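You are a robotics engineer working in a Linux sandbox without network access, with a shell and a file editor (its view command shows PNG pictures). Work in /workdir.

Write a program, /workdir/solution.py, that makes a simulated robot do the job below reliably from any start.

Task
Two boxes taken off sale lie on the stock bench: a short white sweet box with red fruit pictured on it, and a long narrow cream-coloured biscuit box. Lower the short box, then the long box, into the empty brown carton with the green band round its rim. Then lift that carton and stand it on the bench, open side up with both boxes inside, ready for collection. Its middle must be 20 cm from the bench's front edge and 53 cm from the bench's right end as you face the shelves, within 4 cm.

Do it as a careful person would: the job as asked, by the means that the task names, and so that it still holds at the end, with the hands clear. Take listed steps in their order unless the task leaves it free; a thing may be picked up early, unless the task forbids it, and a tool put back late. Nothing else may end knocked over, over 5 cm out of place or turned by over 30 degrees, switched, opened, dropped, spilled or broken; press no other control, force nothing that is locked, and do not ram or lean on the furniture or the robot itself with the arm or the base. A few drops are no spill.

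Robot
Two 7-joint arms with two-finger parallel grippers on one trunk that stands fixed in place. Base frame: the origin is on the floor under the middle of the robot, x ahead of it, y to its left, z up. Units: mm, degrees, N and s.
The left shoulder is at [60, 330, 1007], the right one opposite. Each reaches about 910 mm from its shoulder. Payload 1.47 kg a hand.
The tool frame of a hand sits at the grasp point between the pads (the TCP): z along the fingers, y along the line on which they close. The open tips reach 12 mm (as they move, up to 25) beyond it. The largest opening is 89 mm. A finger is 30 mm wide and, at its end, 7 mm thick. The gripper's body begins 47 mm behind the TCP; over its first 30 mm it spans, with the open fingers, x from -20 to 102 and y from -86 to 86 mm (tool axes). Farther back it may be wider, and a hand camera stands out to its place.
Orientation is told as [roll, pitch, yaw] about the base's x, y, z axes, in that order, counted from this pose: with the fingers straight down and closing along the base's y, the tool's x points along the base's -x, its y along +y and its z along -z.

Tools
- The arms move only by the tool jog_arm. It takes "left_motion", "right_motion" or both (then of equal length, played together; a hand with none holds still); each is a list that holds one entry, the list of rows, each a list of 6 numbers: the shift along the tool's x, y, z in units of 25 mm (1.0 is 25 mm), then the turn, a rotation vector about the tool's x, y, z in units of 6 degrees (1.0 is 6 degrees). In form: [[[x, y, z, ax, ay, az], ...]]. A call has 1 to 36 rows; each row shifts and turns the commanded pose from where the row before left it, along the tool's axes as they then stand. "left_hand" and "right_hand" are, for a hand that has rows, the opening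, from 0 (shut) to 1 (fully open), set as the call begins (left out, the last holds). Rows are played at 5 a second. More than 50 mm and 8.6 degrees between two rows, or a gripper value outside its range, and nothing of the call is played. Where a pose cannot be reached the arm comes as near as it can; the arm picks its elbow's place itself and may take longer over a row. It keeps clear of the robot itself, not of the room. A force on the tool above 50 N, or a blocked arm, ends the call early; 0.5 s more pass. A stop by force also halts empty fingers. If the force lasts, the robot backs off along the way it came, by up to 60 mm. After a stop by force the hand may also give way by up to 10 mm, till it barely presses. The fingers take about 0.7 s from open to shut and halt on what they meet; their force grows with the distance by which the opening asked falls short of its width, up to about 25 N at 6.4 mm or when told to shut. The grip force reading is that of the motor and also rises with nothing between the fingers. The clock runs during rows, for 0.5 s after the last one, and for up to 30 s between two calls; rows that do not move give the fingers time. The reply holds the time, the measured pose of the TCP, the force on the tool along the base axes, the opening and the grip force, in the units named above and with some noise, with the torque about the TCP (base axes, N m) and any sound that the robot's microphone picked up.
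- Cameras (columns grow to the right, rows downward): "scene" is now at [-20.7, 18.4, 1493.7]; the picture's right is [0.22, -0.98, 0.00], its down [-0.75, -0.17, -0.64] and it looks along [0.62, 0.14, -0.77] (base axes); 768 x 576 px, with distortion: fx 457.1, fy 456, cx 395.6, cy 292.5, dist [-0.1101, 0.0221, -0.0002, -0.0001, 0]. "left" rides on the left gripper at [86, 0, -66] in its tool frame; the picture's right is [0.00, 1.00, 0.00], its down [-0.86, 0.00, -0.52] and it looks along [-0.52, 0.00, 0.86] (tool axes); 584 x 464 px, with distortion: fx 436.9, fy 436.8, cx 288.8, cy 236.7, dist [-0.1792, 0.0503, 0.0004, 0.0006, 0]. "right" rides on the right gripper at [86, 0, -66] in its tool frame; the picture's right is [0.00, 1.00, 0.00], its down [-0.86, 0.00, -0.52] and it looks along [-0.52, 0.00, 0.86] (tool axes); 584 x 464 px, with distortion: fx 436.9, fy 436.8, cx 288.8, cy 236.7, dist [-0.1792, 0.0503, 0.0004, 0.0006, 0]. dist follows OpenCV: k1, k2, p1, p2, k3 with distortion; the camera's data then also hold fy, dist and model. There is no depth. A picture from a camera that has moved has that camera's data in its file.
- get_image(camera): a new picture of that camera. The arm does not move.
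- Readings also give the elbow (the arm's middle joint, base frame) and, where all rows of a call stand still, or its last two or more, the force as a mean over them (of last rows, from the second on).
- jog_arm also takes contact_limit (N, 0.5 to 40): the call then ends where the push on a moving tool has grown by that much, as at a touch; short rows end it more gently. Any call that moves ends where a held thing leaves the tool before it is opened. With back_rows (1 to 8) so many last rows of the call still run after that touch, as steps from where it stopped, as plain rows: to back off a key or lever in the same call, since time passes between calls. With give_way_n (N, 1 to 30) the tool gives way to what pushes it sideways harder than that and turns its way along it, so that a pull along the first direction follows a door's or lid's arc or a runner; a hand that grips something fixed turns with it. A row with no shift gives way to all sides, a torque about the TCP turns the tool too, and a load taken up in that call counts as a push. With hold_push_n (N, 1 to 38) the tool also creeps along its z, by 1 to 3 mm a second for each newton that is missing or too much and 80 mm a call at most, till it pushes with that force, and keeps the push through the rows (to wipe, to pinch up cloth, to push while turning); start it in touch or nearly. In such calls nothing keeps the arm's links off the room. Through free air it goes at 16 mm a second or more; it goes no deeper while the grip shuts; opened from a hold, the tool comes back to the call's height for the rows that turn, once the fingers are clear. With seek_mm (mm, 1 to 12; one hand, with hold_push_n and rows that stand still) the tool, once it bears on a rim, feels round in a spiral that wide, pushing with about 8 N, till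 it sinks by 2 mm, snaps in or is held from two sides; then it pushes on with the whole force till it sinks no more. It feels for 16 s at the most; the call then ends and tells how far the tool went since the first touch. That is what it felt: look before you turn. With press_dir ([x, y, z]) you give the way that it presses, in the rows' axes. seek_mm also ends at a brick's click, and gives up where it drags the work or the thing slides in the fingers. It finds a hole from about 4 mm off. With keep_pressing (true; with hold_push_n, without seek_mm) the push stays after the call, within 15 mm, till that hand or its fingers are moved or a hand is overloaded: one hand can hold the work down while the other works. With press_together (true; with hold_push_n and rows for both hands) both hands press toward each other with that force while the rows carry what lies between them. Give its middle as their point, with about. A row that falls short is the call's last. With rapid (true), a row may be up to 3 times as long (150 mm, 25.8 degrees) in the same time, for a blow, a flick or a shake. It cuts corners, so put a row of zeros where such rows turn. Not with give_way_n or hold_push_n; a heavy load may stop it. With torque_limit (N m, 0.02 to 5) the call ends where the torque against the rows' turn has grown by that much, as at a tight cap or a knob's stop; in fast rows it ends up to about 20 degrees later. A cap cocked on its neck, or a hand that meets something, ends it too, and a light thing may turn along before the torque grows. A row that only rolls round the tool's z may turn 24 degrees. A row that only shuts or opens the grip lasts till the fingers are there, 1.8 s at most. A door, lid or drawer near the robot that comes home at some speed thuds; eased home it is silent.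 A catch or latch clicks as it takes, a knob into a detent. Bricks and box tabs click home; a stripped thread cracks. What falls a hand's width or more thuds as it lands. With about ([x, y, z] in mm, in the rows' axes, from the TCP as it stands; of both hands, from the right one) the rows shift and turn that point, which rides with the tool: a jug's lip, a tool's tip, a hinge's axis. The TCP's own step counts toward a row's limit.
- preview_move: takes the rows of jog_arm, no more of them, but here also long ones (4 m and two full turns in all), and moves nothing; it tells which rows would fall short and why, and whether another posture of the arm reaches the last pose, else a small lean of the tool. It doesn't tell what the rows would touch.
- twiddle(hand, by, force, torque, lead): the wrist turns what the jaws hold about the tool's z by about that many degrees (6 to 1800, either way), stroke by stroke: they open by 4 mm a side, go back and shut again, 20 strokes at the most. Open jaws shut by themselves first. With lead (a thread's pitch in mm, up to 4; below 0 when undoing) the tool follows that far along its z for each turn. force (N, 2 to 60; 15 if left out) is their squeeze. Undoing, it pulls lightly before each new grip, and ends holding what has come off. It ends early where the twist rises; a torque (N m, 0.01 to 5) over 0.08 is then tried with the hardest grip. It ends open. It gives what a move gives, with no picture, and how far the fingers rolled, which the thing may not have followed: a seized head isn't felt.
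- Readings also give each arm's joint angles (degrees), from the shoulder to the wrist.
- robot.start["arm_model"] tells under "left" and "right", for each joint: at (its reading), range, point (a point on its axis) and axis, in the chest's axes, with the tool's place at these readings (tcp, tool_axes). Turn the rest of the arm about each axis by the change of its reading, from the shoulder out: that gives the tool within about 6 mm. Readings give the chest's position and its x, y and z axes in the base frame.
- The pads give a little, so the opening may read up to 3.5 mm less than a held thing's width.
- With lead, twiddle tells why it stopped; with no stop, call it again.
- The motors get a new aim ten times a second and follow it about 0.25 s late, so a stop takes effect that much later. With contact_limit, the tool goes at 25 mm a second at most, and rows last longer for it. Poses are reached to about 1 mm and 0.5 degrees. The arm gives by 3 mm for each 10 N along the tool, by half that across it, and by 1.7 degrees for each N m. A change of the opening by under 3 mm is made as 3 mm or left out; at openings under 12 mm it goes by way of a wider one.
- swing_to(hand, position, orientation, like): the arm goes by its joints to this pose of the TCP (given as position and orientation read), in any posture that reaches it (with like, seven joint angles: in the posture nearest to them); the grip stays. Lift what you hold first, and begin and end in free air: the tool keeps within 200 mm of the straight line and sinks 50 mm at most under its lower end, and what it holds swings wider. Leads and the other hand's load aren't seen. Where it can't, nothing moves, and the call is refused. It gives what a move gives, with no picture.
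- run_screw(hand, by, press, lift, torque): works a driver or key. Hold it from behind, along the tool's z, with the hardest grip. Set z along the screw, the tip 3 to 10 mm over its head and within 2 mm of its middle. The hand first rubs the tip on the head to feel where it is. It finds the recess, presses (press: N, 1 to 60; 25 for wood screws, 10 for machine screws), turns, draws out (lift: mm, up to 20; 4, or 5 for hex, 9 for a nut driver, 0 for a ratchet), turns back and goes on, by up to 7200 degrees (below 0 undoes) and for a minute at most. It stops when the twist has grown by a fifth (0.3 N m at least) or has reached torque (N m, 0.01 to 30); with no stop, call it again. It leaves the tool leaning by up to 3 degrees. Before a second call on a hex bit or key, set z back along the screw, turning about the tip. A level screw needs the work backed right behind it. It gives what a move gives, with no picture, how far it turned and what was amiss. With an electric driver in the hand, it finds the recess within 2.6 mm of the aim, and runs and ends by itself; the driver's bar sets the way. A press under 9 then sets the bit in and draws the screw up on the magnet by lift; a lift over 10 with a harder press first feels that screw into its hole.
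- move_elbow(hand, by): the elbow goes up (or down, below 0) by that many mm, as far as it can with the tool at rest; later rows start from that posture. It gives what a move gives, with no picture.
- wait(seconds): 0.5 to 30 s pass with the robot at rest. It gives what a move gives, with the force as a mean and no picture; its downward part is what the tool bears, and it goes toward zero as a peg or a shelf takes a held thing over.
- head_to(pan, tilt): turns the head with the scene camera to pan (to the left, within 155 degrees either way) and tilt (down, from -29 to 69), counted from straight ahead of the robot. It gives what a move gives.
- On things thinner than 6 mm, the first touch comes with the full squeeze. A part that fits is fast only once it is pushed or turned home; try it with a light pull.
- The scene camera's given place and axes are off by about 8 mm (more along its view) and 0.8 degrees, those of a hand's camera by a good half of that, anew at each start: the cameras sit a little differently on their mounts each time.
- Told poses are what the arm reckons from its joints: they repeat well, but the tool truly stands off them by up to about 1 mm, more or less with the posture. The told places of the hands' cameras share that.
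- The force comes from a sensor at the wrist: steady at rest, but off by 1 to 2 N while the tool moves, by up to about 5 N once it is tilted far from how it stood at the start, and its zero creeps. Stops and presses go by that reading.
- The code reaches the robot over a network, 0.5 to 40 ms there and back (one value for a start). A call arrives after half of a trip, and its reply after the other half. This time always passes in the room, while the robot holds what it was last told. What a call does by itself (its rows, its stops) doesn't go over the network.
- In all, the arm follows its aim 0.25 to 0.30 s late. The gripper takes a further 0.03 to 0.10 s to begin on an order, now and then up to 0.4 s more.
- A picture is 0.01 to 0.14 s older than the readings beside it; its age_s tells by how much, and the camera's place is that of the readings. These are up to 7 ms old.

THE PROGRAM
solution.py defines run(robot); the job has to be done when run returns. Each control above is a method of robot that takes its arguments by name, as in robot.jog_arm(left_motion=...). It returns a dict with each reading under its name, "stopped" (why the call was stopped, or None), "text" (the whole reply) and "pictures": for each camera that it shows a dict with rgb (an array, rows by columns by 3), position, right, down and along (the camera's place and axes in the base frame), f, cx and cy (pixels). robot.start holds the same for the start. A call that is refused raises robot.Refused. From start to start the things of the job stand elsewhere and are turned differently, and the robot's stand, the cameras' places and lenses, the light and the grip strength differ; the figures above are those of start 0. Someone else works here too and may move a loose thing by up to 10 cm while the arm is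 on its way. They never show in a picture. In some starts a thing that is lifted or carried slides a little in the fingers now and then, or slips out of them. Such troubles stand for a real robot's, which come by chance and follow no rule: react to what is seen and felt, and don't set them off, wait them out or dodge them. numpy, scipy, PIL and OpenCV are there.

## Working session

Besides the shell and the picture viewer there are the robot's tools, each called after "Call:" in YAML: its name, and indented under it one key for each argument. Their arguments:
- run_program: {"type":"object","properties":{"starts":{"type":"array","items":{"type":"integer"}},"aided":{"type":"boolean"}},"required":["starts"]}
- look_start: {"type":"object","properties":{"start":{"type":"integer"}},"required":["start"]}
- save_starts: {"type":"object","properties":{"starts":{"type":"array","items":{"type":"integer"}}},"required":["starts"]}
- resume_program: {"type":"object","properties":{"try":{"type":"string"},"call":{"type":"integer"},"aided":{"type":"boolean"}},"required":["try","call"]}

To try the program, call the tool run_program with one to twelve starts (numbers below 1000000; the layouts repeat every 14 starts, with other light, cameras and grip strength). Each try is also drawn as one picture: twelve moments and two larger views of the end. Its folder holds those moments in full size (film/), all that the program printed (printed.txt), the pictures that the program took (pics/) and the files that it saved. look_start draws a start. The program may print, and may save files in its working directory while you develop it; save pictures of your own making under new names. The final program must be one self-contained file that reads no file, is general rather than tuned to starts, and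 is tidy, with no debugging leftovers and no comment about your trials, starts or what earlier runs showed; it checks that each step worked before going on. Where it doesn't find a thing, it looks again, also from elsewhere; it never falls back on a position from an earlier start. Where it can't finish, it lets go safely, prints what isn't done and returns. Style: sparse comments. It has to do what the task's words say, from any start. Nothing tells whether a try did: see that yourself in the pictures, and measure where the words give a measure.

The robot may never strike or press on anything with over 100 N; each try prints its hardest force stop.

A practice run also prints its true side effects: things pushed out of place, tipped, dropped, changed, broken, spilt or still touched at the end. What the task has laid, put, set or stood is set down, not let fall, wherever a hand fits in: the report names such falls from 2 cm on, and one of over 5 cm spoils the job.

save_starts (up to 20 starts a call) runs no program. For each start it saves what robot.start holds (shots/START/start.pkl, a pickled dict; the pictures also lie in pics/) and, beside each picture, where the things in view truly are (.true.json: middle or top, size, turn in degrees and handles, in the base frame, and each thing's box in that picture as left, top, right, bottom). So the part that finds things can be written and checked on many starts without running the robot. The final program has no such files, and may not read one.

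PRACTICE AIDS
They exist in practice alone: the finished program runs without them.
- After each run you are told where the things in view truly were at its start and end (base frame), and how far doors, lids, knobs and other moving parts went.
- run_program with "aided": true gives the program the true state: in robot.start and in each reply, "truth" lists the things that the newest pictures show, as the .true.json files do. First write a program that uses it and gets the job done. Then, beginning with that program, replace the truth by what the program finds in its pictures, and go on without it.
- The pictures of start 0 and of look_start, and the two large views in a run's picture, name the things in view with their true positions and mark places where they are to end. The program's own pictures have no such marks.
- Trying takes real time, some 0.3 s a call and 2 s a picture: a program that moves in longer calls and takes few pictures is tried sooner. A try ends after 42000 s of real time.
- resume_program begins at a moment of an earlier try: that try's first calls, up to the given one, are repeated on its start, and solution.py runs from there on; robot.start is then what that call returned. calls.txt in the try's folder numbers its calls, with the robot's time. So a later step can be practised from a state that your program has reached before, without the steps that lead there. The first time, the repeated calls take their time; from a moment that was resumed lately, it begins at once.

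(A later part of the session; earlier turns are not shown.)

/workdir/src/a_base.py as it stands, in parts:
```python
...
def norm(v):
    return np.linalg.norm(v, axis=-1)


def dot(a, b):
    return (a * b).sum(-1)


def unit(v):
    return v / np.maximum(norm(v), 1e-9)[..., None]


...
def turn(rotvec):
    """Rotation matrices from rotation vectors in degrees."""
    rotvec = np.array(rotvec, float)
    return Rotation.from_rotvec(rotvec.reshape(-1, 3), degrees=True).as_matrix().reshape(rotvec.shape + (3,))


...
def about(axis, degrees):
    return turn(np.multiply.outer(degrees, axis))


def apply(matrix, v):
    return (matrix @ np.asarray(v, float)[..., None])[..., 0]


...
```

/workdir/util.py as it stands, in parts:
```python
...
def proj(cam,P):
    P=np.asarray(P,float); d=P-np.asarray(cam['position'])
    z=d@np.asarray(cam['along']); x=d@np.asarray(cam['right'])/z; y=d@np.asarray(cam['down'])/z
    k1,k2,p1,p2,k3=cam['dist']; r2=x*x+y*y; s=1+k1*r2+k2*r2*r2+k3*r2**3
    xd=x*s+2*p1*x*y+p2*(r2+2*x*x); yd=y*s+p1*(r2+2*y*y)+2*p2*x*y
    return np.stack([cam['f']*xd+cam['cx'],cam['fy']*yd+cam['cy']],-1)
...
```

View /workdir/view/a.png

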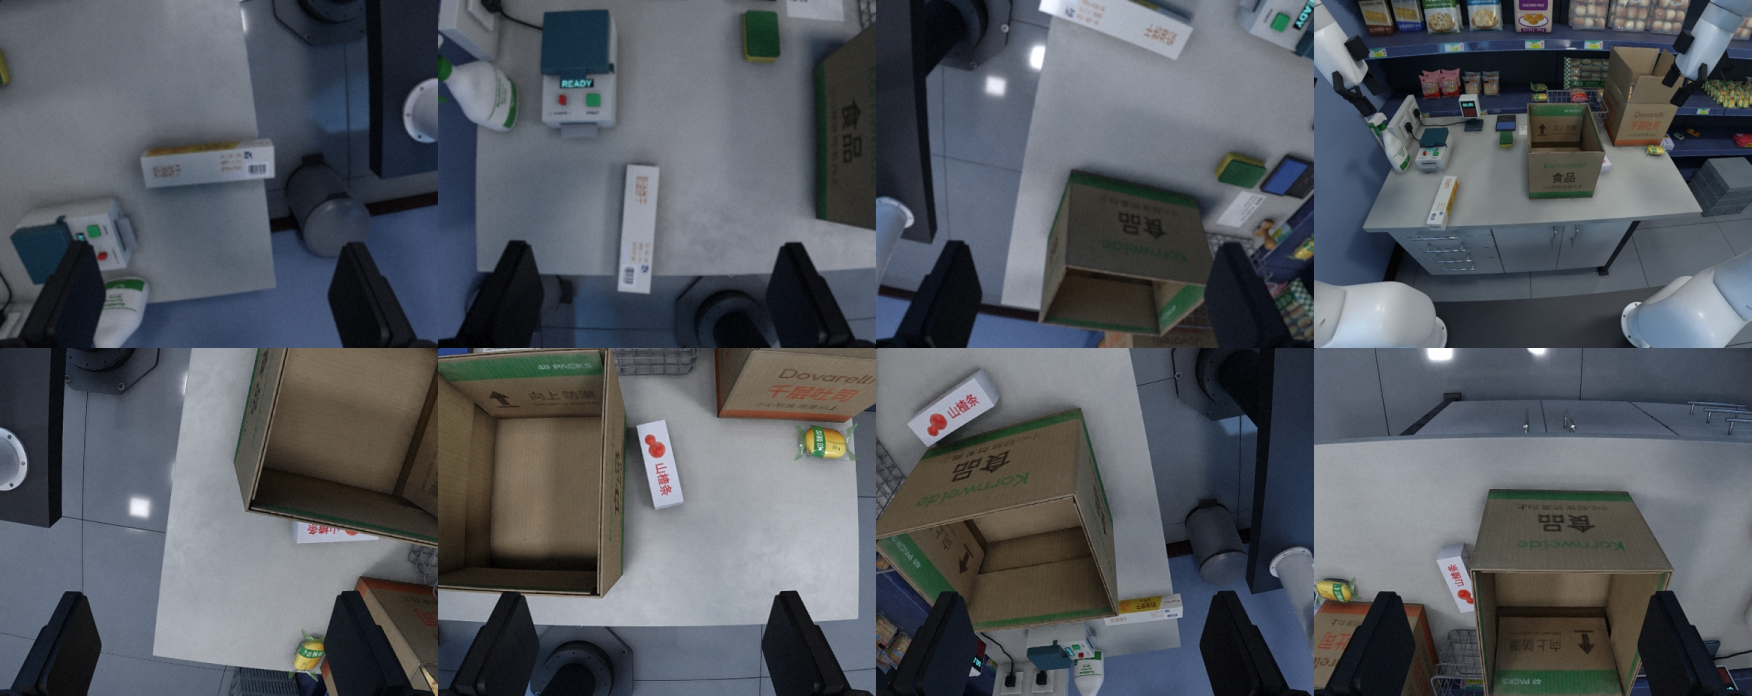

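Call:
run_program:
  starts: [0,1,2,3,4,5,6,7,8,9,11,12]
  aided: true

```text
start 0: the program ran to its end; ended at 12 s after 11 calls; force stops 0; side effects: none; picture: runs/005_start0/film.png
truly, at the start (base frame, mm): haw sweet box middle [726.0, -246.0, 805.0], turned -145.0 degrees; green-banded carton middle [606.0, 53.0, 900.0], turned -164.0 degrees; cream biscuit box middle [557.0, 414.0, 803.0], turned 80.0 degrees; stock bench top [767.0, -50.0, 780.0], turned -90.0 degrees
truly, at the end (base frame, mm): haw sweet box middle [726.0, -246.0, 805.0], turned -145.0 degrees; green-banded carton middle [606.0, 53.0, 900.0], turned -164.0 degrees; cream biscuit box middle [557.0, 414.0, 803.0], turned 80.0 degrees; stock bench top [767.0, -50.0, 780.0], turned -90.0 degrees; surface spray trigger middle [698.0, 610.0, 1005.0], turned to -0.0 degrees (shut 0.0, open 20.0); front flap of the carton of toast middle [799.0, -575.0, 1086.0], turned to 9.0 degrees (shut -90.0, open 60.0)
truly, parts that move: front flap of the carton of toast turns from -90 (shut) to 60 (open) degrees: 9 at the start, 9 to 9 on the way, 9 at the end; surface spray trigger turns from 0 (shut) to 20 (open) degrees: -0 at the start, -0 to -0 on the way, -0 at the end
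left [ 0.5 -0.6  0.1] [ 0.   0.1 -0.2] [39.2, 0.3, -30.8, 68.8, 8.6, 111.0, -88.7] None 597.0
right [ 0.4 -0.8 -0.9] [-0.1 -0.  -0.2] [24.9, 0.1, -16.5, 69.2, 8.6, 110.8, -88.4] None 597.0
left [-0.1  1.3  0.4] [-0.1 -0.1  0.2] [29.6, -19.3, -20.7, 96.1, -12.0, 69.3, 9.2] None 522.0
right [0.4 0.9 1.2] [ 0.1 -0.1  0.1] [13.9, -17.8, -9.1, 96.0, -5.7, 68.7, 4.9] None 522.0
left [-0.4  0.2 -0.6] [ 0.1  0.1 -0.1] [13.2, -5.2, -24.4, 73.6, 10.5, 109.9, 97.5] None 588.0
right [-0.4  0.1  0.4] [-0.1  0.4 -0. ] [-0.4, -4.7, -12.5, 73.3, 12.1, 110.2, 96.5] None 588.0

start 1: the program ran to its end; ended at 12 s after 11 calls; force stops 0; side effects: none; picture: runs/005_start1/film.png
truly, at the start (base frame, mm): haw sweet box middle [633.0, -165.0, 805.0], turned -60.0 degrees; green-banded carton middle [610.0, 92.0, 900.0], turned -107.0 degrees; cream biscuit box middle [452.0, 470.0, 803.0], turned -105.0 degrees; stock bench top [767.0, 0.0, 780.0], turned -90.0 degrees
truly, at the end (base frame, mm): haw sweet box middle [633.0, -165.0, 805.0], turned -60.0 degrees; green-banded carton middle [610.0, 92.0, 900.0], turned -107.0 degrees; cream biscuit box middle [452.0, 470.0, 803.0], turned -105.0 degrees; stock bench top [767.0, 0.0, 780.0], turned -90.0 degrees; front flap of the carton of toast middle [799.0, -525.0, 1086.0], turned to 9.0 degrees (shut -90.0, open 60.0)
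truly, parts that move: front flap of the carton of toast turns from -90 (shut) to 60 (open) degrees: 9 at the start, 9 to 9 on the way, 9 at the end
left [ 0.4 -0.1 -0.1] [ 0.1 -0.1 -0. ] [53.3, 0.3, -45.1, 69.0, 8.8, 110.9, -88.6] None 597.0
right [ 0.  -0.2  0.5] [-0.1 -0.1  0. ] [18.0, 0.3, -9.7, 68.8, 8.7, 111.1, -88.5] None 597.0
left [-0.5  0.4  0.2] [ 0.  -0.   0.1] [41.2, -21.1, -28.6, 95.8, -17.0, 70.5, 12.5] None 522.0
right [-0.1  0.1 -1. ] [0.3 0.  0. ] [7.4, -17.7, -4.2, 96.4, -3.4, 68.3, 3.4] None 522.0
left [ 0.5 -0.3  0.3] [-0.1 -0.1  0.1] [22.9, -5.1, -33.2, 72.9, 9.7, 110.2, 98.4] None 588.0
right [ 0.2 -0.1 -0.5] [0.1 0.1 0. ] [-6.2, -4.3, -7.1, 72.9, 12.3, 110.6, 96.2] None 588.0

start 2: the program ran to its end; ended at 12 s after 11 calls; force stops 0; side effects: none; picture: runs/005_start2/film.png
truly, at the start (base frame, mm): haw sweet box middle [635.0, -315.0, 805.0], turned 23.0 degrees; green-banded carton middle [620.0, -5.0, 900.0], turned -89.0 degrees; cream biscuit box middle [721.0, 300.0, 803.0], turned -2.0 degrees
truly, at the end (base frame, mm): haw sweet box middle [635.0, -315.0, 805.0], turned 23.0 degrees; green-banded carton middle [620.0, -5.0, 900.0], turned -89.0 degrees; cream biscuit box middle [721.0, 300.0, 803.0], turned -2.0 degrees
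truly, parts that move: front flap of the carton of toast turns from -90 (shut) to 60 (open) degrees: 9 at the start, 9 to 9 on the way, 9 at the end
left [0.3 0.  0.1] [-0.1 -0.1  0.1] [21.2, 0.0, -12.8, 69.3, 8.6, 110.6, -88.4] None 597.0
right [-0.6 -0.7  0.5] [ 0.1 -0.1 -0.3] [23.3, -0.2, -14.8, 69.4, 8.6, 110.7, -88.2] None 597.0
left [-0.5  0.5  0.4] [-0.2  0.   0.1] [10.3, -17.8, -6.5, 96.2, -4.3, 68.6, 4.0] None 522.0
right [0.8 0.7 0.1] [-0.2  0.2 -0. ] [12.5, -17.5, -8.2, 95.7, -4.7, 68.9, 4.2] None 522.0
left [ 0.2 -0.1  0.4] [-0.  -0.1 -0.2] [-3.5, -4.3, -9.4, 72.8, 12.0, 110.5, 96.2] None 588.0
right [-0.8 -0.3 -0.3] [-0.2 -0.2 -0.1] [-1.6, -4.8, -11.0, 73.5, 11.6, 110.0, 96.6] None 588.0

start 3: the program ran to its end; ended at 12 s after 11 calls; force stops 0; side effects: none; picture: runs/005_start3/film.png
truly, at the start (base frame, mm): haw sweet box middle [698.0, -406.0, 805.0], turned 79.0 degrees; green-banded carton middle [556.0, 91.0, 900.0], turned 93.0 degrees; cream biscuit box middle [571.0, 365.0, 803.0], turned -162.0 degrees
truly, at the end (base frame, mm): haw sweet box middle [698.0, -406.0, 805.0], turned 79.0 degrees; green-banded carton middle [556.0, 91.0, 900.0], turned 93.0 degrees; cream biscuit box middle [571.0, 365.0, 803.0], turned -162.0 degrees; stock bench top [767.0, 0.0, 780.0], turned -90.0 degrees; front flap of the carton of toast middle [799.0, -525.0, 1086.0], turned to 9.0 degrees (shut -90.0, open 60.0)
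truly, parts that move: front flap of the carton of toast turns from -90 (shut) to 60 (open) degrees: 9 at the start, 9 to 9 on the way, 9 at the end
left [ 0.4  0.6 -0.2] [-0.  -0.   0.1] [43.2, 0.0, -34.8, 69.2, 8.5, 110.8, -88.4] None 597.0
right [-0.2 -0.5  0.1] [ 0.1  0.  -0.1] [29.9, -0.1, -21.4, 69.3, 8.5, 110.7, -88.4] None 597.0
left [-0.7  0.2  0.5] [ 0.3 -0.1 -0.1] [33.5, -20.0, -23.4, 96.1, -13.4, 69.5, 10.0] None 522.0
right [ 0.1  1.4 -0.3] [0.2 0.2 0. ] [18.7, -18.0, -12.5, 95.9, -7.5, 69.0, 6.3] None 522.0
left [0.1 0.2 0.3] [ 0.2 -0.   0.1] [16.4, -5.1, -27.3, 73.2, 10.3, 109.9, 97.9] None 588.0
right [ 0.5 -1.3  0.9] [ 0.  -0.1  0.2] [3.7, -4.2, -16.2, 72.5, 11.5, 110.6, 96.5] None 588.0

start 4: the program ran to its end; ended at 12 s after 11 calls; force stops 0; side effects: none; picture: runs/005_start4/film.png
truly, at the start (base frame, mm): haw sweet box middle [738.0, -215.0, 805.0], turned -127.0 degrees; green-banded carton middle [458.0, 29.0, 900.0], turned -3.0 degrees; cream biscuit box middle [405.0, 397.0, 803.0], turned -87.0 degrees
truly, at the end (base frame, mm): haw sweet box middle [738.0, -215.0, 805.0], turned -127.0 degrees; green-banded carton middle [458.0, 29.0, 900.0], turned -3.0 degrees; cream biscuit box middle [405.0, 397.0, 803.0], turned -87.0 degrees; stock bench top [717.0, -50.0, 780.0], turned -90.0 degrees; front flap of the carton of toast middle [749.0, -575.0, 1086.0], turned to 9.0 degrees (shut -90.0, open 60.0); surface spray trigger middle [648.0, 610.0, 1005.0], turned to -0.0 degrees (shut 0.0, open 20.0)
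truly, parts that move: front flap of the carton of toast turns from -90 (shut) to 60 (open) degrees: 9 at the start, 9 to 9 on the way, 9 at the end; surface spray trigger turns from 0 (shut) to 20 (open) degrees: -0 at the start, -0 to -0 on the way, -0 at the end; left flap of the carton of toast turns from -90 (shut) to 60 (open) degrees: 5 at the start, 5 to 5 on the way, 5 at the end
left [-0.5  0.1  0.2] [-0.1  0.   0.1] [25.7, -0.1, -17.2, 69.3, 8.5, 110.7, -88.3] None 597.0
right [-0.3 -0.8 -0.1] [ 0.1 -0.2 -0. ] [44.1, -0.2, -35.8, 69.4, 8.7, 110.7, -88.5] None 597.0
left [ 0.3 -0.2  0.5] [ 0.1 -0.1 -0.2] [14.6, -17.9, -9.8, 96.1, -5.7, 68.6, 4.7] None 522.0
right [0.8 0.7 0.2] [-0.1 -0.   0.1] [33.7, -19.6, -23.5, 95.8, -13.4, 69.6, 10.1] None 522.0
left [-0.5 -0.5 -0.6] [-0.3 -0.3  0.2] [0.3, -4.3, -12.7, 72.9, 11.5, 110.6, 96.8] None 588.0
right [ 0.   0.3 -0.5] [ 0.  -0.4 -0.3] [16.6, -5.0, -27.2, 73.2, 9.8, 110.1, 98.3] None 588.0

start 5: the program ran to its end; ended at 12 s after 11 calls; force stops 0; side effects: none; picture: runs/005_start5/film.png
truly, at the start (base frame, mm): haw sweet box middle [756.0, -274.0, 805.0], turned -92.0 degrees; green-banded carton middle [562.0, -29.0, 900.0], turned 64.0 degrees; cream biscuit box middle [487.0, 327.0, 803.0], turned 35.0 degrees
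truly, at the end (base frame, mm): haw sweet box middle [756.0, -274.0, 805.0], turned -92.0 degrees; green-banded carton middle [562.0, -29.0, 900.0], turned 64.0 degrees; cream biscuit box middle [487.0, 327.0, 803.0], turned 35.0 degrees; stock bench top [767.0, -100.0, 780.0], turned -90.0 degrees; surface spray trigger middle [698.0, 560.0, 1005.0], turned to -0.0 degrees (shut 0.0, open 20.0)
truly, parts that move: surface spray trigger turns from 0 (shut) to 20 (open) degrees: -0 at the start, -0 to -0 on the way, -0 at the end; front flap of the carton of toast turns from -90 (shut) to 60 (open) degrees: 9 at the start, 9 to 9 on the way, 9 at the end
left [0.8 1.1 0.3] [-0.  -0.2  0.3] [23.0, 0.1, -14.8, 69.0, 8.8, 110.8, -88.4] None 597.0
right [ 0.2  0.3 -0.4] [ 0.  -0.1 -0.1] [55.7, 0.1, -47.3, 69.2, 8.7, 110.8, -88.5] None 597.0
left [-0.6 -0.8  0.5] [ 0.3  0.1 -0.1] [12.3, -17.8, -8.0, 96.1, -4.7, 68.7, 4.2] None 522.0
right [-0.1 -0.8  0.8] [-0.2 -0.3  0. ] [42.4, -21.5, -29.4, 95.9, -17.6, 70.1, 12.7] None 522.0
left [-0.2 -0.6 -0.8] [ 0.1 -0.2 -0.1] [-1.9, -4.7, -10.6, 73.5, 11.7, 110.1, 96.5] None 588.0
right [-0.2  1.3  0.3] [ 0.2 -0.4 -0.3] [26.0, -5.2, -35.5, 72.8, 9.1, 110.3, 99.1] None 588.0

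start 6: the program ran to its end; ended at 12 s after 11 calls; force stops 0; side effects: none; picture: runs/005_start6/film.png
truly, at the start (base frame, mm): haw sweet box middle [752.0, -226.0, 805.0], turned -100.0 degrees; green-banded carton middle [628.0, 90.0, 900.0], turned 101.0 degrees; cream biscuit box middle [555.0, 411.0, 803.0], turned -118.0 degrees; stock bench top [767.0, 0.0, 780.0], turned -90.0 degrees
truly, at the end (base frame, mm): haw sweet box middle [752.0, -226.0, 805.0], turned -100.0 degrees; green-banded carton middle [628.0, 90.0, 900.0], turned 101.0 degrees; cream biscuit box middle [555.0, 411.0, 803.0], turned -118.0 degrees; stock bench top [767.0, 0.0, 780.0], turned -90.0 degrees; front flap of the carton of toast middle [799.0, -525.0, 1086.0], turned to 9.0 degrees (shut -90.0, open 60.0)
truly, parts that move: front flap of the carton of toast turns from -90 (shut) to 60 (open) degrees: 9 at the start, 9 to 9 on the way, 9 at the end
left [ 0.4 -0.2 -0.4] [-0.   0.1  0.2] [32.7, 0.1, -24.2, 69.1, 8.5, 110.8, -88.3] None 597.0
right [-0.1  0.   0.4] [-0.  -0.   0.1] [28.2, 0.1, -19.8, 69.0, 8.6, 110.9, -88.6] None 597.0
left [-0.3 -0.5 -0.1] [0.2 0.1 0.1] [23.8, -18.6, -16.5, 96.1, -9.2, 69.0, 7.4] None 522.0
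right [-0.1  0.4 -0.5] [ 0.  -0.1 -0.2] [17.0, -18.2, -11.4, 96.4, -6.9, 68.5, 6.0] None 522.0
left [0.8 0.6 0.2] [-0.   0.  -0.1] [8.1, -4.4, -20.1, 72.8, 11.1, 110.4, 97.0] None 588.0
right [ 0.3 -0.1  0.2] [ 0.2 -0.3 -0. ] [2.3, -4.1, -14.7, 72.5, 11.4, 110.8, 96.7] None 588.0

start 7: the program ran to its end; ended at 12 s after 11 calls; force stops 0; side effects: none; picture: runs/005_start7/film.png
truly, at the start (base frame, mm): haw sweet box middle [624.0, -404.0, 805.0], turned -23.0 degrees; green-banded carton middle [618.0, -14.0, 900.0], turned 90.0 degrees; cream biscuit box middle [644.0, 251.0, 803.0], turned 149.0 degrees; stock bench top [767.0, -50.0, 780.0], turned -90.0 degrees
truly, at the end (base frame, mm): haw sweet box middle [624.0, -404.0, 805.0], turned -23.0 degrees; green-banded carton middle [618.0, -14.0, 900.0], turned 90.0 degrees; cream biscuit box middle [644.0, 251.0, 803.0], turned 149.0 degrees; stock bench top [767.0, -50.0, 780.0], turned -90.0 degrees; surface spray trigger middle [698.0, 610.0, 1005.0], turned to -0.0 degrees (shut 0.0, open 20.0); front flap of the carton of toast middle [799.0, -575.0, 1086.0], turned to 9.0 degrees (shut -90.0, open 60.0)
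truly, parts that move: front flap of the carton of toast turns from -90 (shut) to 60 (open) degrees: 9 at the start, 9 to 9 on the way, 9 at the end; surface spray trigger turns from 0 (shut) to 20 (open) degrees: -0 at the start, -0 to -0 on the way, -0 at the end
left [ 0.3  0.5 -0.1] [ 0.1 -0.1  0.1] [19.7, 0.2, -11.4, 68.9, 8.7, 111.0, -88.5] None 597.0
right [ 0.4 -0.5  0.6] [-0.2  0.1 -0.1] [56.5, 0.7, -48.6, 68.5, 9.0, 111.4, -88.8] None 597.0
left [-0.4  0.2  0.1] [ 0.2 -0.1 -0.2] [9.1, -17.9, -5.7, 96.4, -3.5, 68.3, 3.3] None 522.0
right [-0.2  1.  -0.6] [-0.2 -0.3  0. ] [43.6, -21.9, -29.9, 96.4, -18.4, 70.1, 13.5] None 522.0
left [-0.1 -0.1  0.6] [-0.  -0.1  0.3] [-4.7, -4.3, -8.3, 72.8, 12.1, 110.6, 96.6] None 588.0
right [-0.4 -0.5  0. ] [ 0.2 -0.4 -0. ] [27.5, -5.4, -37.1, 72.8, 8.9, 110.3, 98.7] None 588.0

start 8: the program ran to its end; ended at 12 s after 11 calls; force stops 0; side effects: none; picture: runs/005_start8/film.png
truly, at the start (base frame, mm): haw sweet box middle [505.0, -379.0, 805.0], turned 136.0 degrees; green-banded carton middle [550.0, -10.0, 900.0], turned 65.0 degrees; cream biscuit box middle [605.0, 269.0, 803.0], turned 1.0 degrees; stock bench top [717.0, 0.0, 780.0], turned -90.0 degrees
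truly, at the end (base frame, mm): haw sweet box middle [505.0, -379.0, 805.0], turned 136.0 degrees; green-banded carton middle [550.0, -10.0, 900.0], turned 65.0 degrees; cream biscuit box middle [605.0, 269.0, 803.0], turned 1.0 degrees; stock bench top [717.0, 0.0, 780.0], turned -90.0 degrees; front flap of the carton of toast middle [749.0, -525.0, 1086.0], turned to 9.0 degrees (shut -90.0, open 60.0); surface spray trigger middle [648.0, 660.0, 1005.0], turned to -0.0 degrees (shut 0.0, open 20.0)
truly, parts that move: front flap of the carton of toast turns from -90 (shut) to 60 (open) degrees: 9 at the start, 9 to 9 on the way, 9 at the end; left flap of the carton of toast turns from -90 (shut) to 60 (open) degrees: 5 at the start, 5 to 5 on the way, 5 at the end; surface spray trigger turns from 0 (shut) to 20 (open) degrees: -0 at the start, -0 to -0 on the way, -0 at the end
left [-0.3  0.8  0.3] [ 0.1 -0.1 -0.1] [26.2, 0.1, -17.9, 69.0, 8.7, 111.0, -88.7] None 597.0
right [ 0.9 -0.4 -0.1] [-0.  -0.1  0.2] [27.9, 0.3, -19.7, 68.8, 8.8, 111.0, -88.9] None 597.0
left [ 0.6 -1.2  0.5] [-0.2  0.1 -0. ] [15.1, -17.7, -9.9, 95.8, -6.1, 68.9, 5.3] None 522.0
right [-1.  -0.2  0.2] [ 0.  -0.1 -0.2] [16.8, -18.4, -11.3, 96.5, -6.7, 68.5, 5.8] None 522.0
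left [-0.9  1.1 -0.6] [0.3 0.2 0.2] [0.4, -5.0, -13.1, 73.9, 11.7, 109.8, 96.7] None 588.0
right [-0.4  0.3  0.8] [ 0.1 -0.4 -0.1] [2.1, -4.4, -14.3, 72.7, 11.3, 110.6, 97.0] None 588.0

start 9: the program ran to its end; ended at 12 s after 11 calls; force stops 0; side effects: none; picture: runs/005_start9/film.png
truly, at the start (base frame, mm): haw sweet box middle [517.0, -416.0, 805.0], turned 179.0 degrees; green-banded carton middle [589.0, -94.0, 900.0], turned 153.0 degrees; cream biscuit box middle [499.0, 211.0, 803.0], turned -158.0 degrees; stock bench top [768.0, -100.0, 780.0], turned -90.0 degrees
truly, at the end (base frame, mm): haw sweet box middle [517.0, -416.0, 805.0], turned 179.0 degrees; green-banded carton middle [589.0, -94.0, 900.0], turned 153.0 degrees; cream biscuit box middle [499.0, 211.0, 803.0], turned -158.0 degrees; stock bench top [768.0, -100.0, 780.0], turned -90.0 degrees; surface spray trigger middle [698.0, 560.0, 1005.0], turned to -0.0 degrees (shut 0.0, open 20.0)
truly, parts that move: surface spray trigger turns from 0 (shut) to 20 (open) degrees: -0 at the start, -0 to -0 on the way, -0 at the end; front flap of the carton of toast turns from -90 (shut) to 60 (open) degrees: 9 at the start, 9 to 9 on the way, 9 at the end
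left [-0.8  0.5 -0.3] [ 0.1 -0.1 -0. ] [19.7, -0.1, -11.3, 69.3, 8.6, 110.8, -88.5] None 597.0
right [ 0.2  0.3 -0.8] [-0.2 -0.  -0.2] [53.1, 0.2, -44.7, 69.2, 8.7, 110.9, -88.3] None 597.0
left [ 0.1 -0.3  0.8] [ 0.2 -0.   0. ] [9.1, -17.7, -5.6, 96.1, -3.5, 68.5, 3.5] None 522.0
right [ 0.  -0.2  0.1] [-0.2 -0.3  0.3] [40.6, -21.1, -28.1, 96.1, -16.8, 69.9, 12.1] None 522.0
left [ 0.2 -0.9 -0.4] [ 0.  -0.1  0.2] [-4.8, -4.5, -8.1, 73.2, 12.0, 110.3, 96.6] None 588.0
right [-0.4  0.   0.7] [-0.  -0.2 -0.5] [22.4, -5.2, -32.5, 72.9, 9.5, 110.2, 98.9] None 588.0

start 11: the program ran to its end; ended at 12 s after 11 calls; force stops 0; side effects: none; picture: runs/005_start11/film.png
truly, at the start (base frame, mm): haw sweet box middle [664.0, -370.0, 805.0], turned 10.0 degrees; green-banded carton middle [612.0, 1.0, 900.0], turned 103.0 degrees; cream biscuit box middle [775.0, 326.0, 803.0], turned 24.0 degrees
truly, at the end (base frame, mm): haw sweet box middle [664.0, -370.0, 805.0], turned 10.0 degrees; green-banded carton middle [612.0, 1.0, 900.0], turned 103.0 degrees; cream biscuit box middle [775.0, 326.0, 803.0], turned 24.0 degrees
truly, parts that move: front flap of the carton of toast turns from -90 (shut) to 60 (open) degrees: 9 at the start, 9 to 9 on the way, 9 at the end
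left [0.1 0.2 0. ] [ 0.1 -0.1 -0.1] [39.1, 0.2, -30.8, 69.0, 8.7, 111.0, -88.6] None 597.0
right [0.1 0.3 0.3] [ 0.2 -0.   0.1] [46.4, -0.2, -37.7, 69.4, 8.4, 110.5, -88.4] None 597.0
left [-0.3 -0.5  0.7] [-0.  -0.1  0.2] [29.5, -19.2, -20.4, 96.0, -11.9, 69.3, 9.3] None 522.0
right [-0.1 -0.6 -0.3] [ 0.2 -0.   0. ] [35.6, -20.1, -24.7, 96.0, -14.7, 69.8, 10.9] None 522.0
left [-0.3  1.  -0.5] [ 0.1 -0.1  0.3] [12.9, -4.9, -24.3, 73.3, 10.5, 110.0, 97.7] None 588.0
right [-0.3  0.4  0.6] [0.  0.1 0.1] [18.4, -5.0, -29.2, 73.0, 10.3, 110.2, 97.9] None 588.0

start 12: the program ran to its end; ended at 12 s after 11 calls; force stops 0; side effects: none; picture: runs/005_start12/film.png
truly, at the start (base frame, mm): haw sweet box middle [767.0, -236.0, 805.0], turned -83.0 degrees; green-banded carton middle [627.0, -10.0, 900.0], turned -12.0 degrees; cream biscuit box middle [507.0, 323.0, 803.0], turned -78.0 degrees; stock bench top [768.0, -50.0, 780.0], turned -90.0 degrees
truly, at the end (base frame, mm): haw sweet box middle [767.0, -236.0, 805.0], turned -83.0 degrees; green-banded carton middle [627.0, -10.0, 900.0], turned -12.0 degrees; cream biscuit box middle [507.0, 323.0, 803.0], turned -78.0 degrees; stock bench top [768.0, -50.0, 780.0], turned -90.0 degrees; surface spray trigger middle [698.0, 610.0, 1005.0], turned to -0.0 degrees (shut 0.0, open 20.0); front flap of the carton of toast middle [799.0, -575.0, 1086.0], turned to 9.0 degrees (shut -90.0, open 60.0)
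truly, parts that move: front flap of the carton of toast turns from -90 (shut) to 60 (open) degrees: 9 at the start, 9 to 9 on the way, 9 at the end; surface spray trigger turns from 0 (shut) to 20 (open) degrees: -0 at the start, -0 to -0 on the way, -0 at the end
left [ 0.1  0.  -0.6] [ 0.2 -0.  -0. ] [26.6, 0.2, -18.2, 69.0, 8.7, 111.0, -88.5] None 597.0
right [0.6 0.2 0. ] [-0.1 -0.   0. ] [51.1, 0.3, -42.9, 68.9, 8.9, 111.0, -88.6] None 597.0
left [-0.2  0.   1.2] [ 0.1 -0.2 -0. ] [15.5, -18.1, -10.4, 96.2, -6.0, 68.5, 5.1] None 522.0
right [-0.4  0.2  0.3] [-0.1 -0.2  0.2] [39.1, -20.8, -27.1, 96.1, -16.1, 69.9, 11.8] None 522.0
left [-0.4  0.2  0.4] [-0.   0.   0.3] [0.8, -4.4, -13.5, 72.9, 11.7, 110.5, 96.9] None 588.0
right [0.2 0.  0.2] [0. 0. 0.] [21.1, -5.2, -31.5, 73.1, 9.9, 110.0, 98.2] None 588.0
```

```bash
cd /workdir; cat > src/b_see.py <<'EOF'

# ---------------------------------------------------------------- pictures

class View:
    """A picture with its camera. mount is the camera's error (degrees, mm), shared by all its pictures."""

    def __init__(self, camera, picture, mount, hands):
        self.camera, self.mount, self.hands = camera, mount, hands
        self.rgb = np.ascontiguousarray(picture["rgb"], np.uint8)
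        self.told_R = Rotation.from_matrix(np.array([picture[k] for k in ("right", "down", "along")]).T).as_matrix()
        self.told_p = np.array(picture["position"], float)
        self.focal = np.array([picture["f"], picture.get("fy", picture["f"])], float)
        self.centre = np.array([picture["cx"], picture["cy"]], float)
        self.dist = np.array(picture.get("dist", np.zeros(5)), float)
        self.log = np.log(cv2.GaussianBlur(self.rgb.astype(np.float32), (0, 0), 0.8) + 12)

    def pose(self, mount=None):
        mount = self.mount if mount is None else mount
        return self.told_p + self.told_R @ mount[3:], self.told_R @ turn(mount[:3])

    def project(self, points):
        p, R = self.pose()
        local = (points - p) @ R
        depth = np.maximum(local[..., 2], 1e-3)
        x, y = local[..., 0] / depth, local[..., 1] / depth
        r2 = np.minimum(x * x + y * y, 3.0)
        k1, k2, p1, p2, k3 = self.dist
        gain = np.maximum(1 + r2 * (k1 + r2 * (k2 + r2 * k3)), 0.6)
        xy = np.stack([x * gain + 2 * p1 * x * y + p2 * (r2 + 2 * x * x),
                       y * gain + 2 * p2 * x * y + p1 * (r2 + 2 * y * y)], -1)
        return np.clip(xy, -5, 5) * self.focal + self.centre

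    def local_rays(self, pixels):
        xy = ((pixels - self.centre) / self.focal).reshape(-1, 1, 2).astype(float)
        xy = cv2.undistortPointsIter(xy, np.eye(3), self.dist, None, None, (cv2.TERM_CRITERIA_COUNT, 15, 0))[:, 0]
        return unit(np.c_[xy, np.ones(len(xy))]).reshape(pixels.shape[:-1] + (3,))

    def sample(self, pixels, image=None):
        image = self.log if image is None else image
        flat = pixels.reshape(-1, 2).astype(np.float32)
        sheet = np.resize(flat, (len(flat) // 1024 + 1, 1024, 2))
        values = cv2.remap(image, sheet, None, cv2.INTER_LINEAR, borderMode=cv2.BORDER_REPLICATE)
        return values.reshape((-1,) + image.shape[2:])[:len(flat)].reshape(pixels.shape[:-1] + image.shape[2:])


def ray_gap(p0, d0, p1, d1):
    """Angular miss (mrad) of pairs of rays, and the middle of their closest approach."""
    cross = np.cross(d0, d1)
    size2 = np.maximum(dot(cross, cross), 1e-9)
    t0 = dot(np.cross(p1 - p0, d1), cross) / size2
    t1 = dot(np.cross(p1 - p0, d0), cross) / size2
    miss = 1000 * dot(p1 - p0, cross) / np.sqrt(size2) / np.maximum(np.hypot(t0, t1), 100)
    return miss, np.minimum(t0, t1)


def calibrate(views, mounts):
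    """Estimates the cameras' mounting errors from features that are seen in several pictures."""
    sift = cv2.SIFT_create(1500, contrastThreshold=0.015)
    found = []
    for view in views:
        grey = cv2.createCLAHE(2.0, (4, 4)).apply(cv2.cvtColor(view.rgb, cv2.COLOR_RGB2GRAY))
        keys, codes = sift.detectAndCompute(grey, None)
        pixels = np.array([k.pt for k in keys]) - 0.25
        found.append((view.local_rays(pixels), np.sqrt(codes / codes.sum(1, keepdims=True)), np.array([k.size for k in keys])))
    pairs = []
    for i, j in zip(*np.triu_indices(len(views), 1)):
        (p0, R0), (p1, R1) = views[i].pose(), views[j].pose()
        if norm(p1 - p0) < 60:
            continue
        likeness = found[i][1] @ found[j][1].T
        best = likeness.argmax(1)
        second, first = np.sort(likeness, 1)[:, -2:].T
        a = np.flatnonzero((1 - first < 0.7 * (1 - second)) & (likeness.argmax(0)[best] == np.arange(len(best))))
        d0, d1 = found[i][0][a], found[j][0][best[a]]
        miss, depth = ray_gap(p0, d0 @ R0.T, p1, d1 @ R1.T)
        good = (np.abs(miss) < 35) & (depth > 200) & (depth < 1300) & (found[i][2][a] < 12)
        if good.sum() >= 4:
            pairs.append((views[i], d0[good], views[j], d1[good]))
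    names = list(mounts)
    spread = np.concatenate([np.repeat([0.8, 8.0] if n == "scene" else [0.45, 4.5], 3) for n in names])

    def residuals(x, scale):
        mount = dict(zip(names, x.reshape(-1, 6)))
        out = [x / spread]
        for v0, d0, v1, d1 in pairs:
            (p0, R0), (p1, R1) = v0.pose(mount[v0.camera]), v1.pose(mount[v1.camera])
            miss = ray_gap(p0, d0 @ R0.T, p1, d1 @ R1.T)[0]
            out.append(miss / np.hypot(miss, scale) * min(1.0, np.sqrt(25 / len(miss))))
        return np.concatenate(out)

    x = np.concatenate([mounts[n] for n in names])
    for scale in (12.0, 5.0, 2.5):
        sol = least_squares(residuals, x, args=(scale,), x_scale=spread, max_nfev=25)
        x = sol.x
    for name, mount in zip(names, x.reshape(-1, 6)):
        mounts[name][:] = mount
    return sol, pairs
EOF
cat > dev.py <<'EOF'
import pickle, glob, time, numpy as np, cv2
import util
def load_src(*names):
    g={}
    exec(compile(''.join(open(f'src/{n}.py').read() for n in names),'S','exec'),g); return g
NAMES={'haw sweet box':'sweet box','cream biscuit box':'biscuit box','green-banded carton':'carton'}
def survey(G,path):
    L=pickle.load(open(path,'rb')); mounts={c:np.zeros(6) for c in('left','right','scene')}; V={};T={}
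    for t,c,p,s,tr in L:
        hands={h:(np.array(s[h+'_position']),G['Rotation'].from_euler('xyz',s[h+'_orientation'],degrees=True).as_matrix()@G['FINGERS_DOWN'],s[h+'_width']) for h in('left','right')}
        V[t,c]=G['View'](c,p,mounts[c],hands)
        for x in tr or []: T[NAMES.get(x['name'],x['name'])]=x
    return V,mounts,T
SURV=['runs/004_start10/log.pkl']+[f'runs/005_start{i}/log.pkl' for i in [0,1,2,3,4,5,6,7,8,9,11,12]]
EOF
cat > t1.py <<'EOF'
from dev import *
np.set_printoptions(precision=2,suppress=True,linewidth=200)
G=load_src('a_base','b_see')
for path in SURV[:7]:
    V,m,T=survey(G,path); t=time.time()
    sol,pairs=G['calibrate'](list(V.values()),m)
    sd=np.sqrt(np.diag(np.linalg.inv(sol.jac.T@sol.jac)))
    r=sol.fun[18:]
    print(path,len(pairs),len(r),'med',np.median(abs(r)).round(2),round(time.time()-t,1)); print('  x ',sol.x); print('  sd',sd*.4)
EOF
python3 t1.py
```

```text
runs/004_start10/log.pkl 36 679 med 0.24 2.3
  x  [ 0.01  0.03 -0.2  -0.18 -0.53 -8.87  0.11  0.16  0.35  1.25 -0.56 -6.89 -0.03  0.14 -0.76 -6.11 -4.82  0.53]
  sd [0.05 0.04 0.03 0.37 0.53 0.3  0.04 0.03 0.04 0.28 0.43 0.47 0.06 0.05 0.04 0.92 1.03 0.57]
runs/005_start0/log.pkl 34 942 med 0.2 2.5
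  x  [-0.29 -0.6   0.48 -0.62 -2.88 -2.98 -0.33 -0.05  0.24 -2.43  0.71 -3.05 -0.52 -0.12 -0.26 -0.88 -4.28 -4.03]
  sd [0.06 0.04 0.04 0.39 0.52 0.36 0.05 0.05 0.03 0.55 0.54 0.33 0.07 0.05 0.04 0.98 1.02 0.54]
runs/005_start1/log.pkl 37 783 med 0.25 2.2
  x  [ -0.03  -0.03  -0.15  -0.34   0.36  -9.58   0.2    0.3   -0.14  -2.05  -0.52   2.94  -0.58   0.32   0.15   8.67   2.59 -11.3 ]
  sd [0.05 0.04 0.03 0.46 0.6  0.43 0.05 0.04 0.03 0.45 0.51 0.3  0.08 0.05 0.05 0.93 1.26 0.6 ]
runs/005_start2/log.pkl 37 827 med 0.24 2.2
  x  [ 0.04  0.19 -0.3  -0.27 -6.4   7.84  0.3  -0.56  0.   -0.24 -0.19 -2.84 -0.73  0.13  0.07 -3.16 -4.43 -0.68]
  sd [0.05 0.04 0.03 0.38 0.46 0.33 0.05 0.03 0.03 0.35 0.5  0.34 0.07 0.05 0.04 0.92 1.13 0.56]
runs/005_start3/log.pkl 34 657 med 0.27 2.3
  x  [  0.24   0.19   0.03  -1.02  -0.02   3.35   0.33  -0.01  -0.56   1.07  -1.95  -5.1   -0.83   0.09   0.17  -0.55  -1.49 -14.23]
  sd [0.06 0.04 0.03 0.34 0.58 0.32 0.05 0.04 0.03 0.38 0.52 0.41 0.07 0.06 0.04 1.06 1.18 0.49]
runs/005_start4/log.pkl 36 564 med 0.31 2.2
  x  [ 0.15  0.   -0.02  4.45  0.82  4.96 -0.01 -0.3  -0.14  0.55 -0.12 -1.09 -0.15 -1.75  0.42 -1.2   7.92  0.83]
  sd [0.04 0.03 0.04 0.36 0.44 0.39 0.03 0.04 0.03 0.44 0.42 0.35 0.08 0.06 0.06 1.06 1.39 0.68]
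runs/005_start5/log.pkl 33 731 med 0.19 2.1
  x  [-0.11 -0.41  0.17  3.35 -1.2   1.78 -0.29 -0.17 -0.15 -3.11  1.89  6.86 -0.53 -0.23 -0.13  1.96 -3.1  15.07]
  sd [0.05 0.04 0.03 0.38 0.51 0.34 0.05 0.03 0.04 0.32 0.59 0.41 0.07 0.05 0.04 0.88 1.28 0.6 ]
```

```bash
cd /workdir; cat > t2.py <<'EOF'
from dev import *
G=load_src('a_base','b_see'); C={}
for path in SURV:
    V,m,T=survey(G,path); G['calibrate'](list(V.values()),m); C[path]=m
pickle.dump(C,open('mounts.pkl','wb'))
EOF
python3 t2.py; cat >> dev.py <<'EOF'
def csurvey(G,path):
    V,m,T=survey(G,path)
    for c,x in pickle.load(open('mounts.pkl','rb'))[path].items(): m[c][:]=x
    return V,m,T
EOF
cat > t2.py <<'EOF'
from dev import *
G=load_src('a_base','b_see'); about=G['about'];Z=G['Z']
rows=[]
def strip(v,c,yaw,z,side,half,L,res=.25):
    R=about(Z,yaw+90*side); a=np.arange(half-20,half+20,res); b=np.linspace(-L,L,120)
    P=np.array([c[0],c[1],z])+a[None,:,None]*R[:,0]+b[:,None,None]*R[:,1]
    uv=v.project(P); im=v.sample(uv,v.rgb)[:,:,::-1].copy()
    im[(uv[...,0]<0)|(uv[...,0]>v.rgb.shape[1])|(uv[...,1]<0)|(uv[...,1]>v.rgb.shape[0])]=0
    im=np.clip(255*(im/255.)**.7,0,255).astype(np.uint8)
    im[:12,80]=(255,0,255); im[:6,::20]=(0,255,255); im[:,-2:]=255
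    return im
for path,keys in [(SURV[0],[('v2','right'),('v0','right')]),(SURV[3],[('v0','left'),('v3','scene')]),(SURV[8],[('v3','left'),('v3','right')]),(SURV[5],[('v0','left'),('v3','right')]),(SURV[12],[('v1','left'),('v3','scene')])]:
    V,m,T=csurvey(G,path); t=T['carton']
    rows.append(np.hstack([strip(V[k],t['centre'],t['yaw'],1020,s,[130,149][s%2],[160,140][s%2]) for k in keys for s in range(4)]))
cv2.imwrite('view/a.png',np.vstack(rows))
EOF
python3 t2.py
```

```text
(no output)
```

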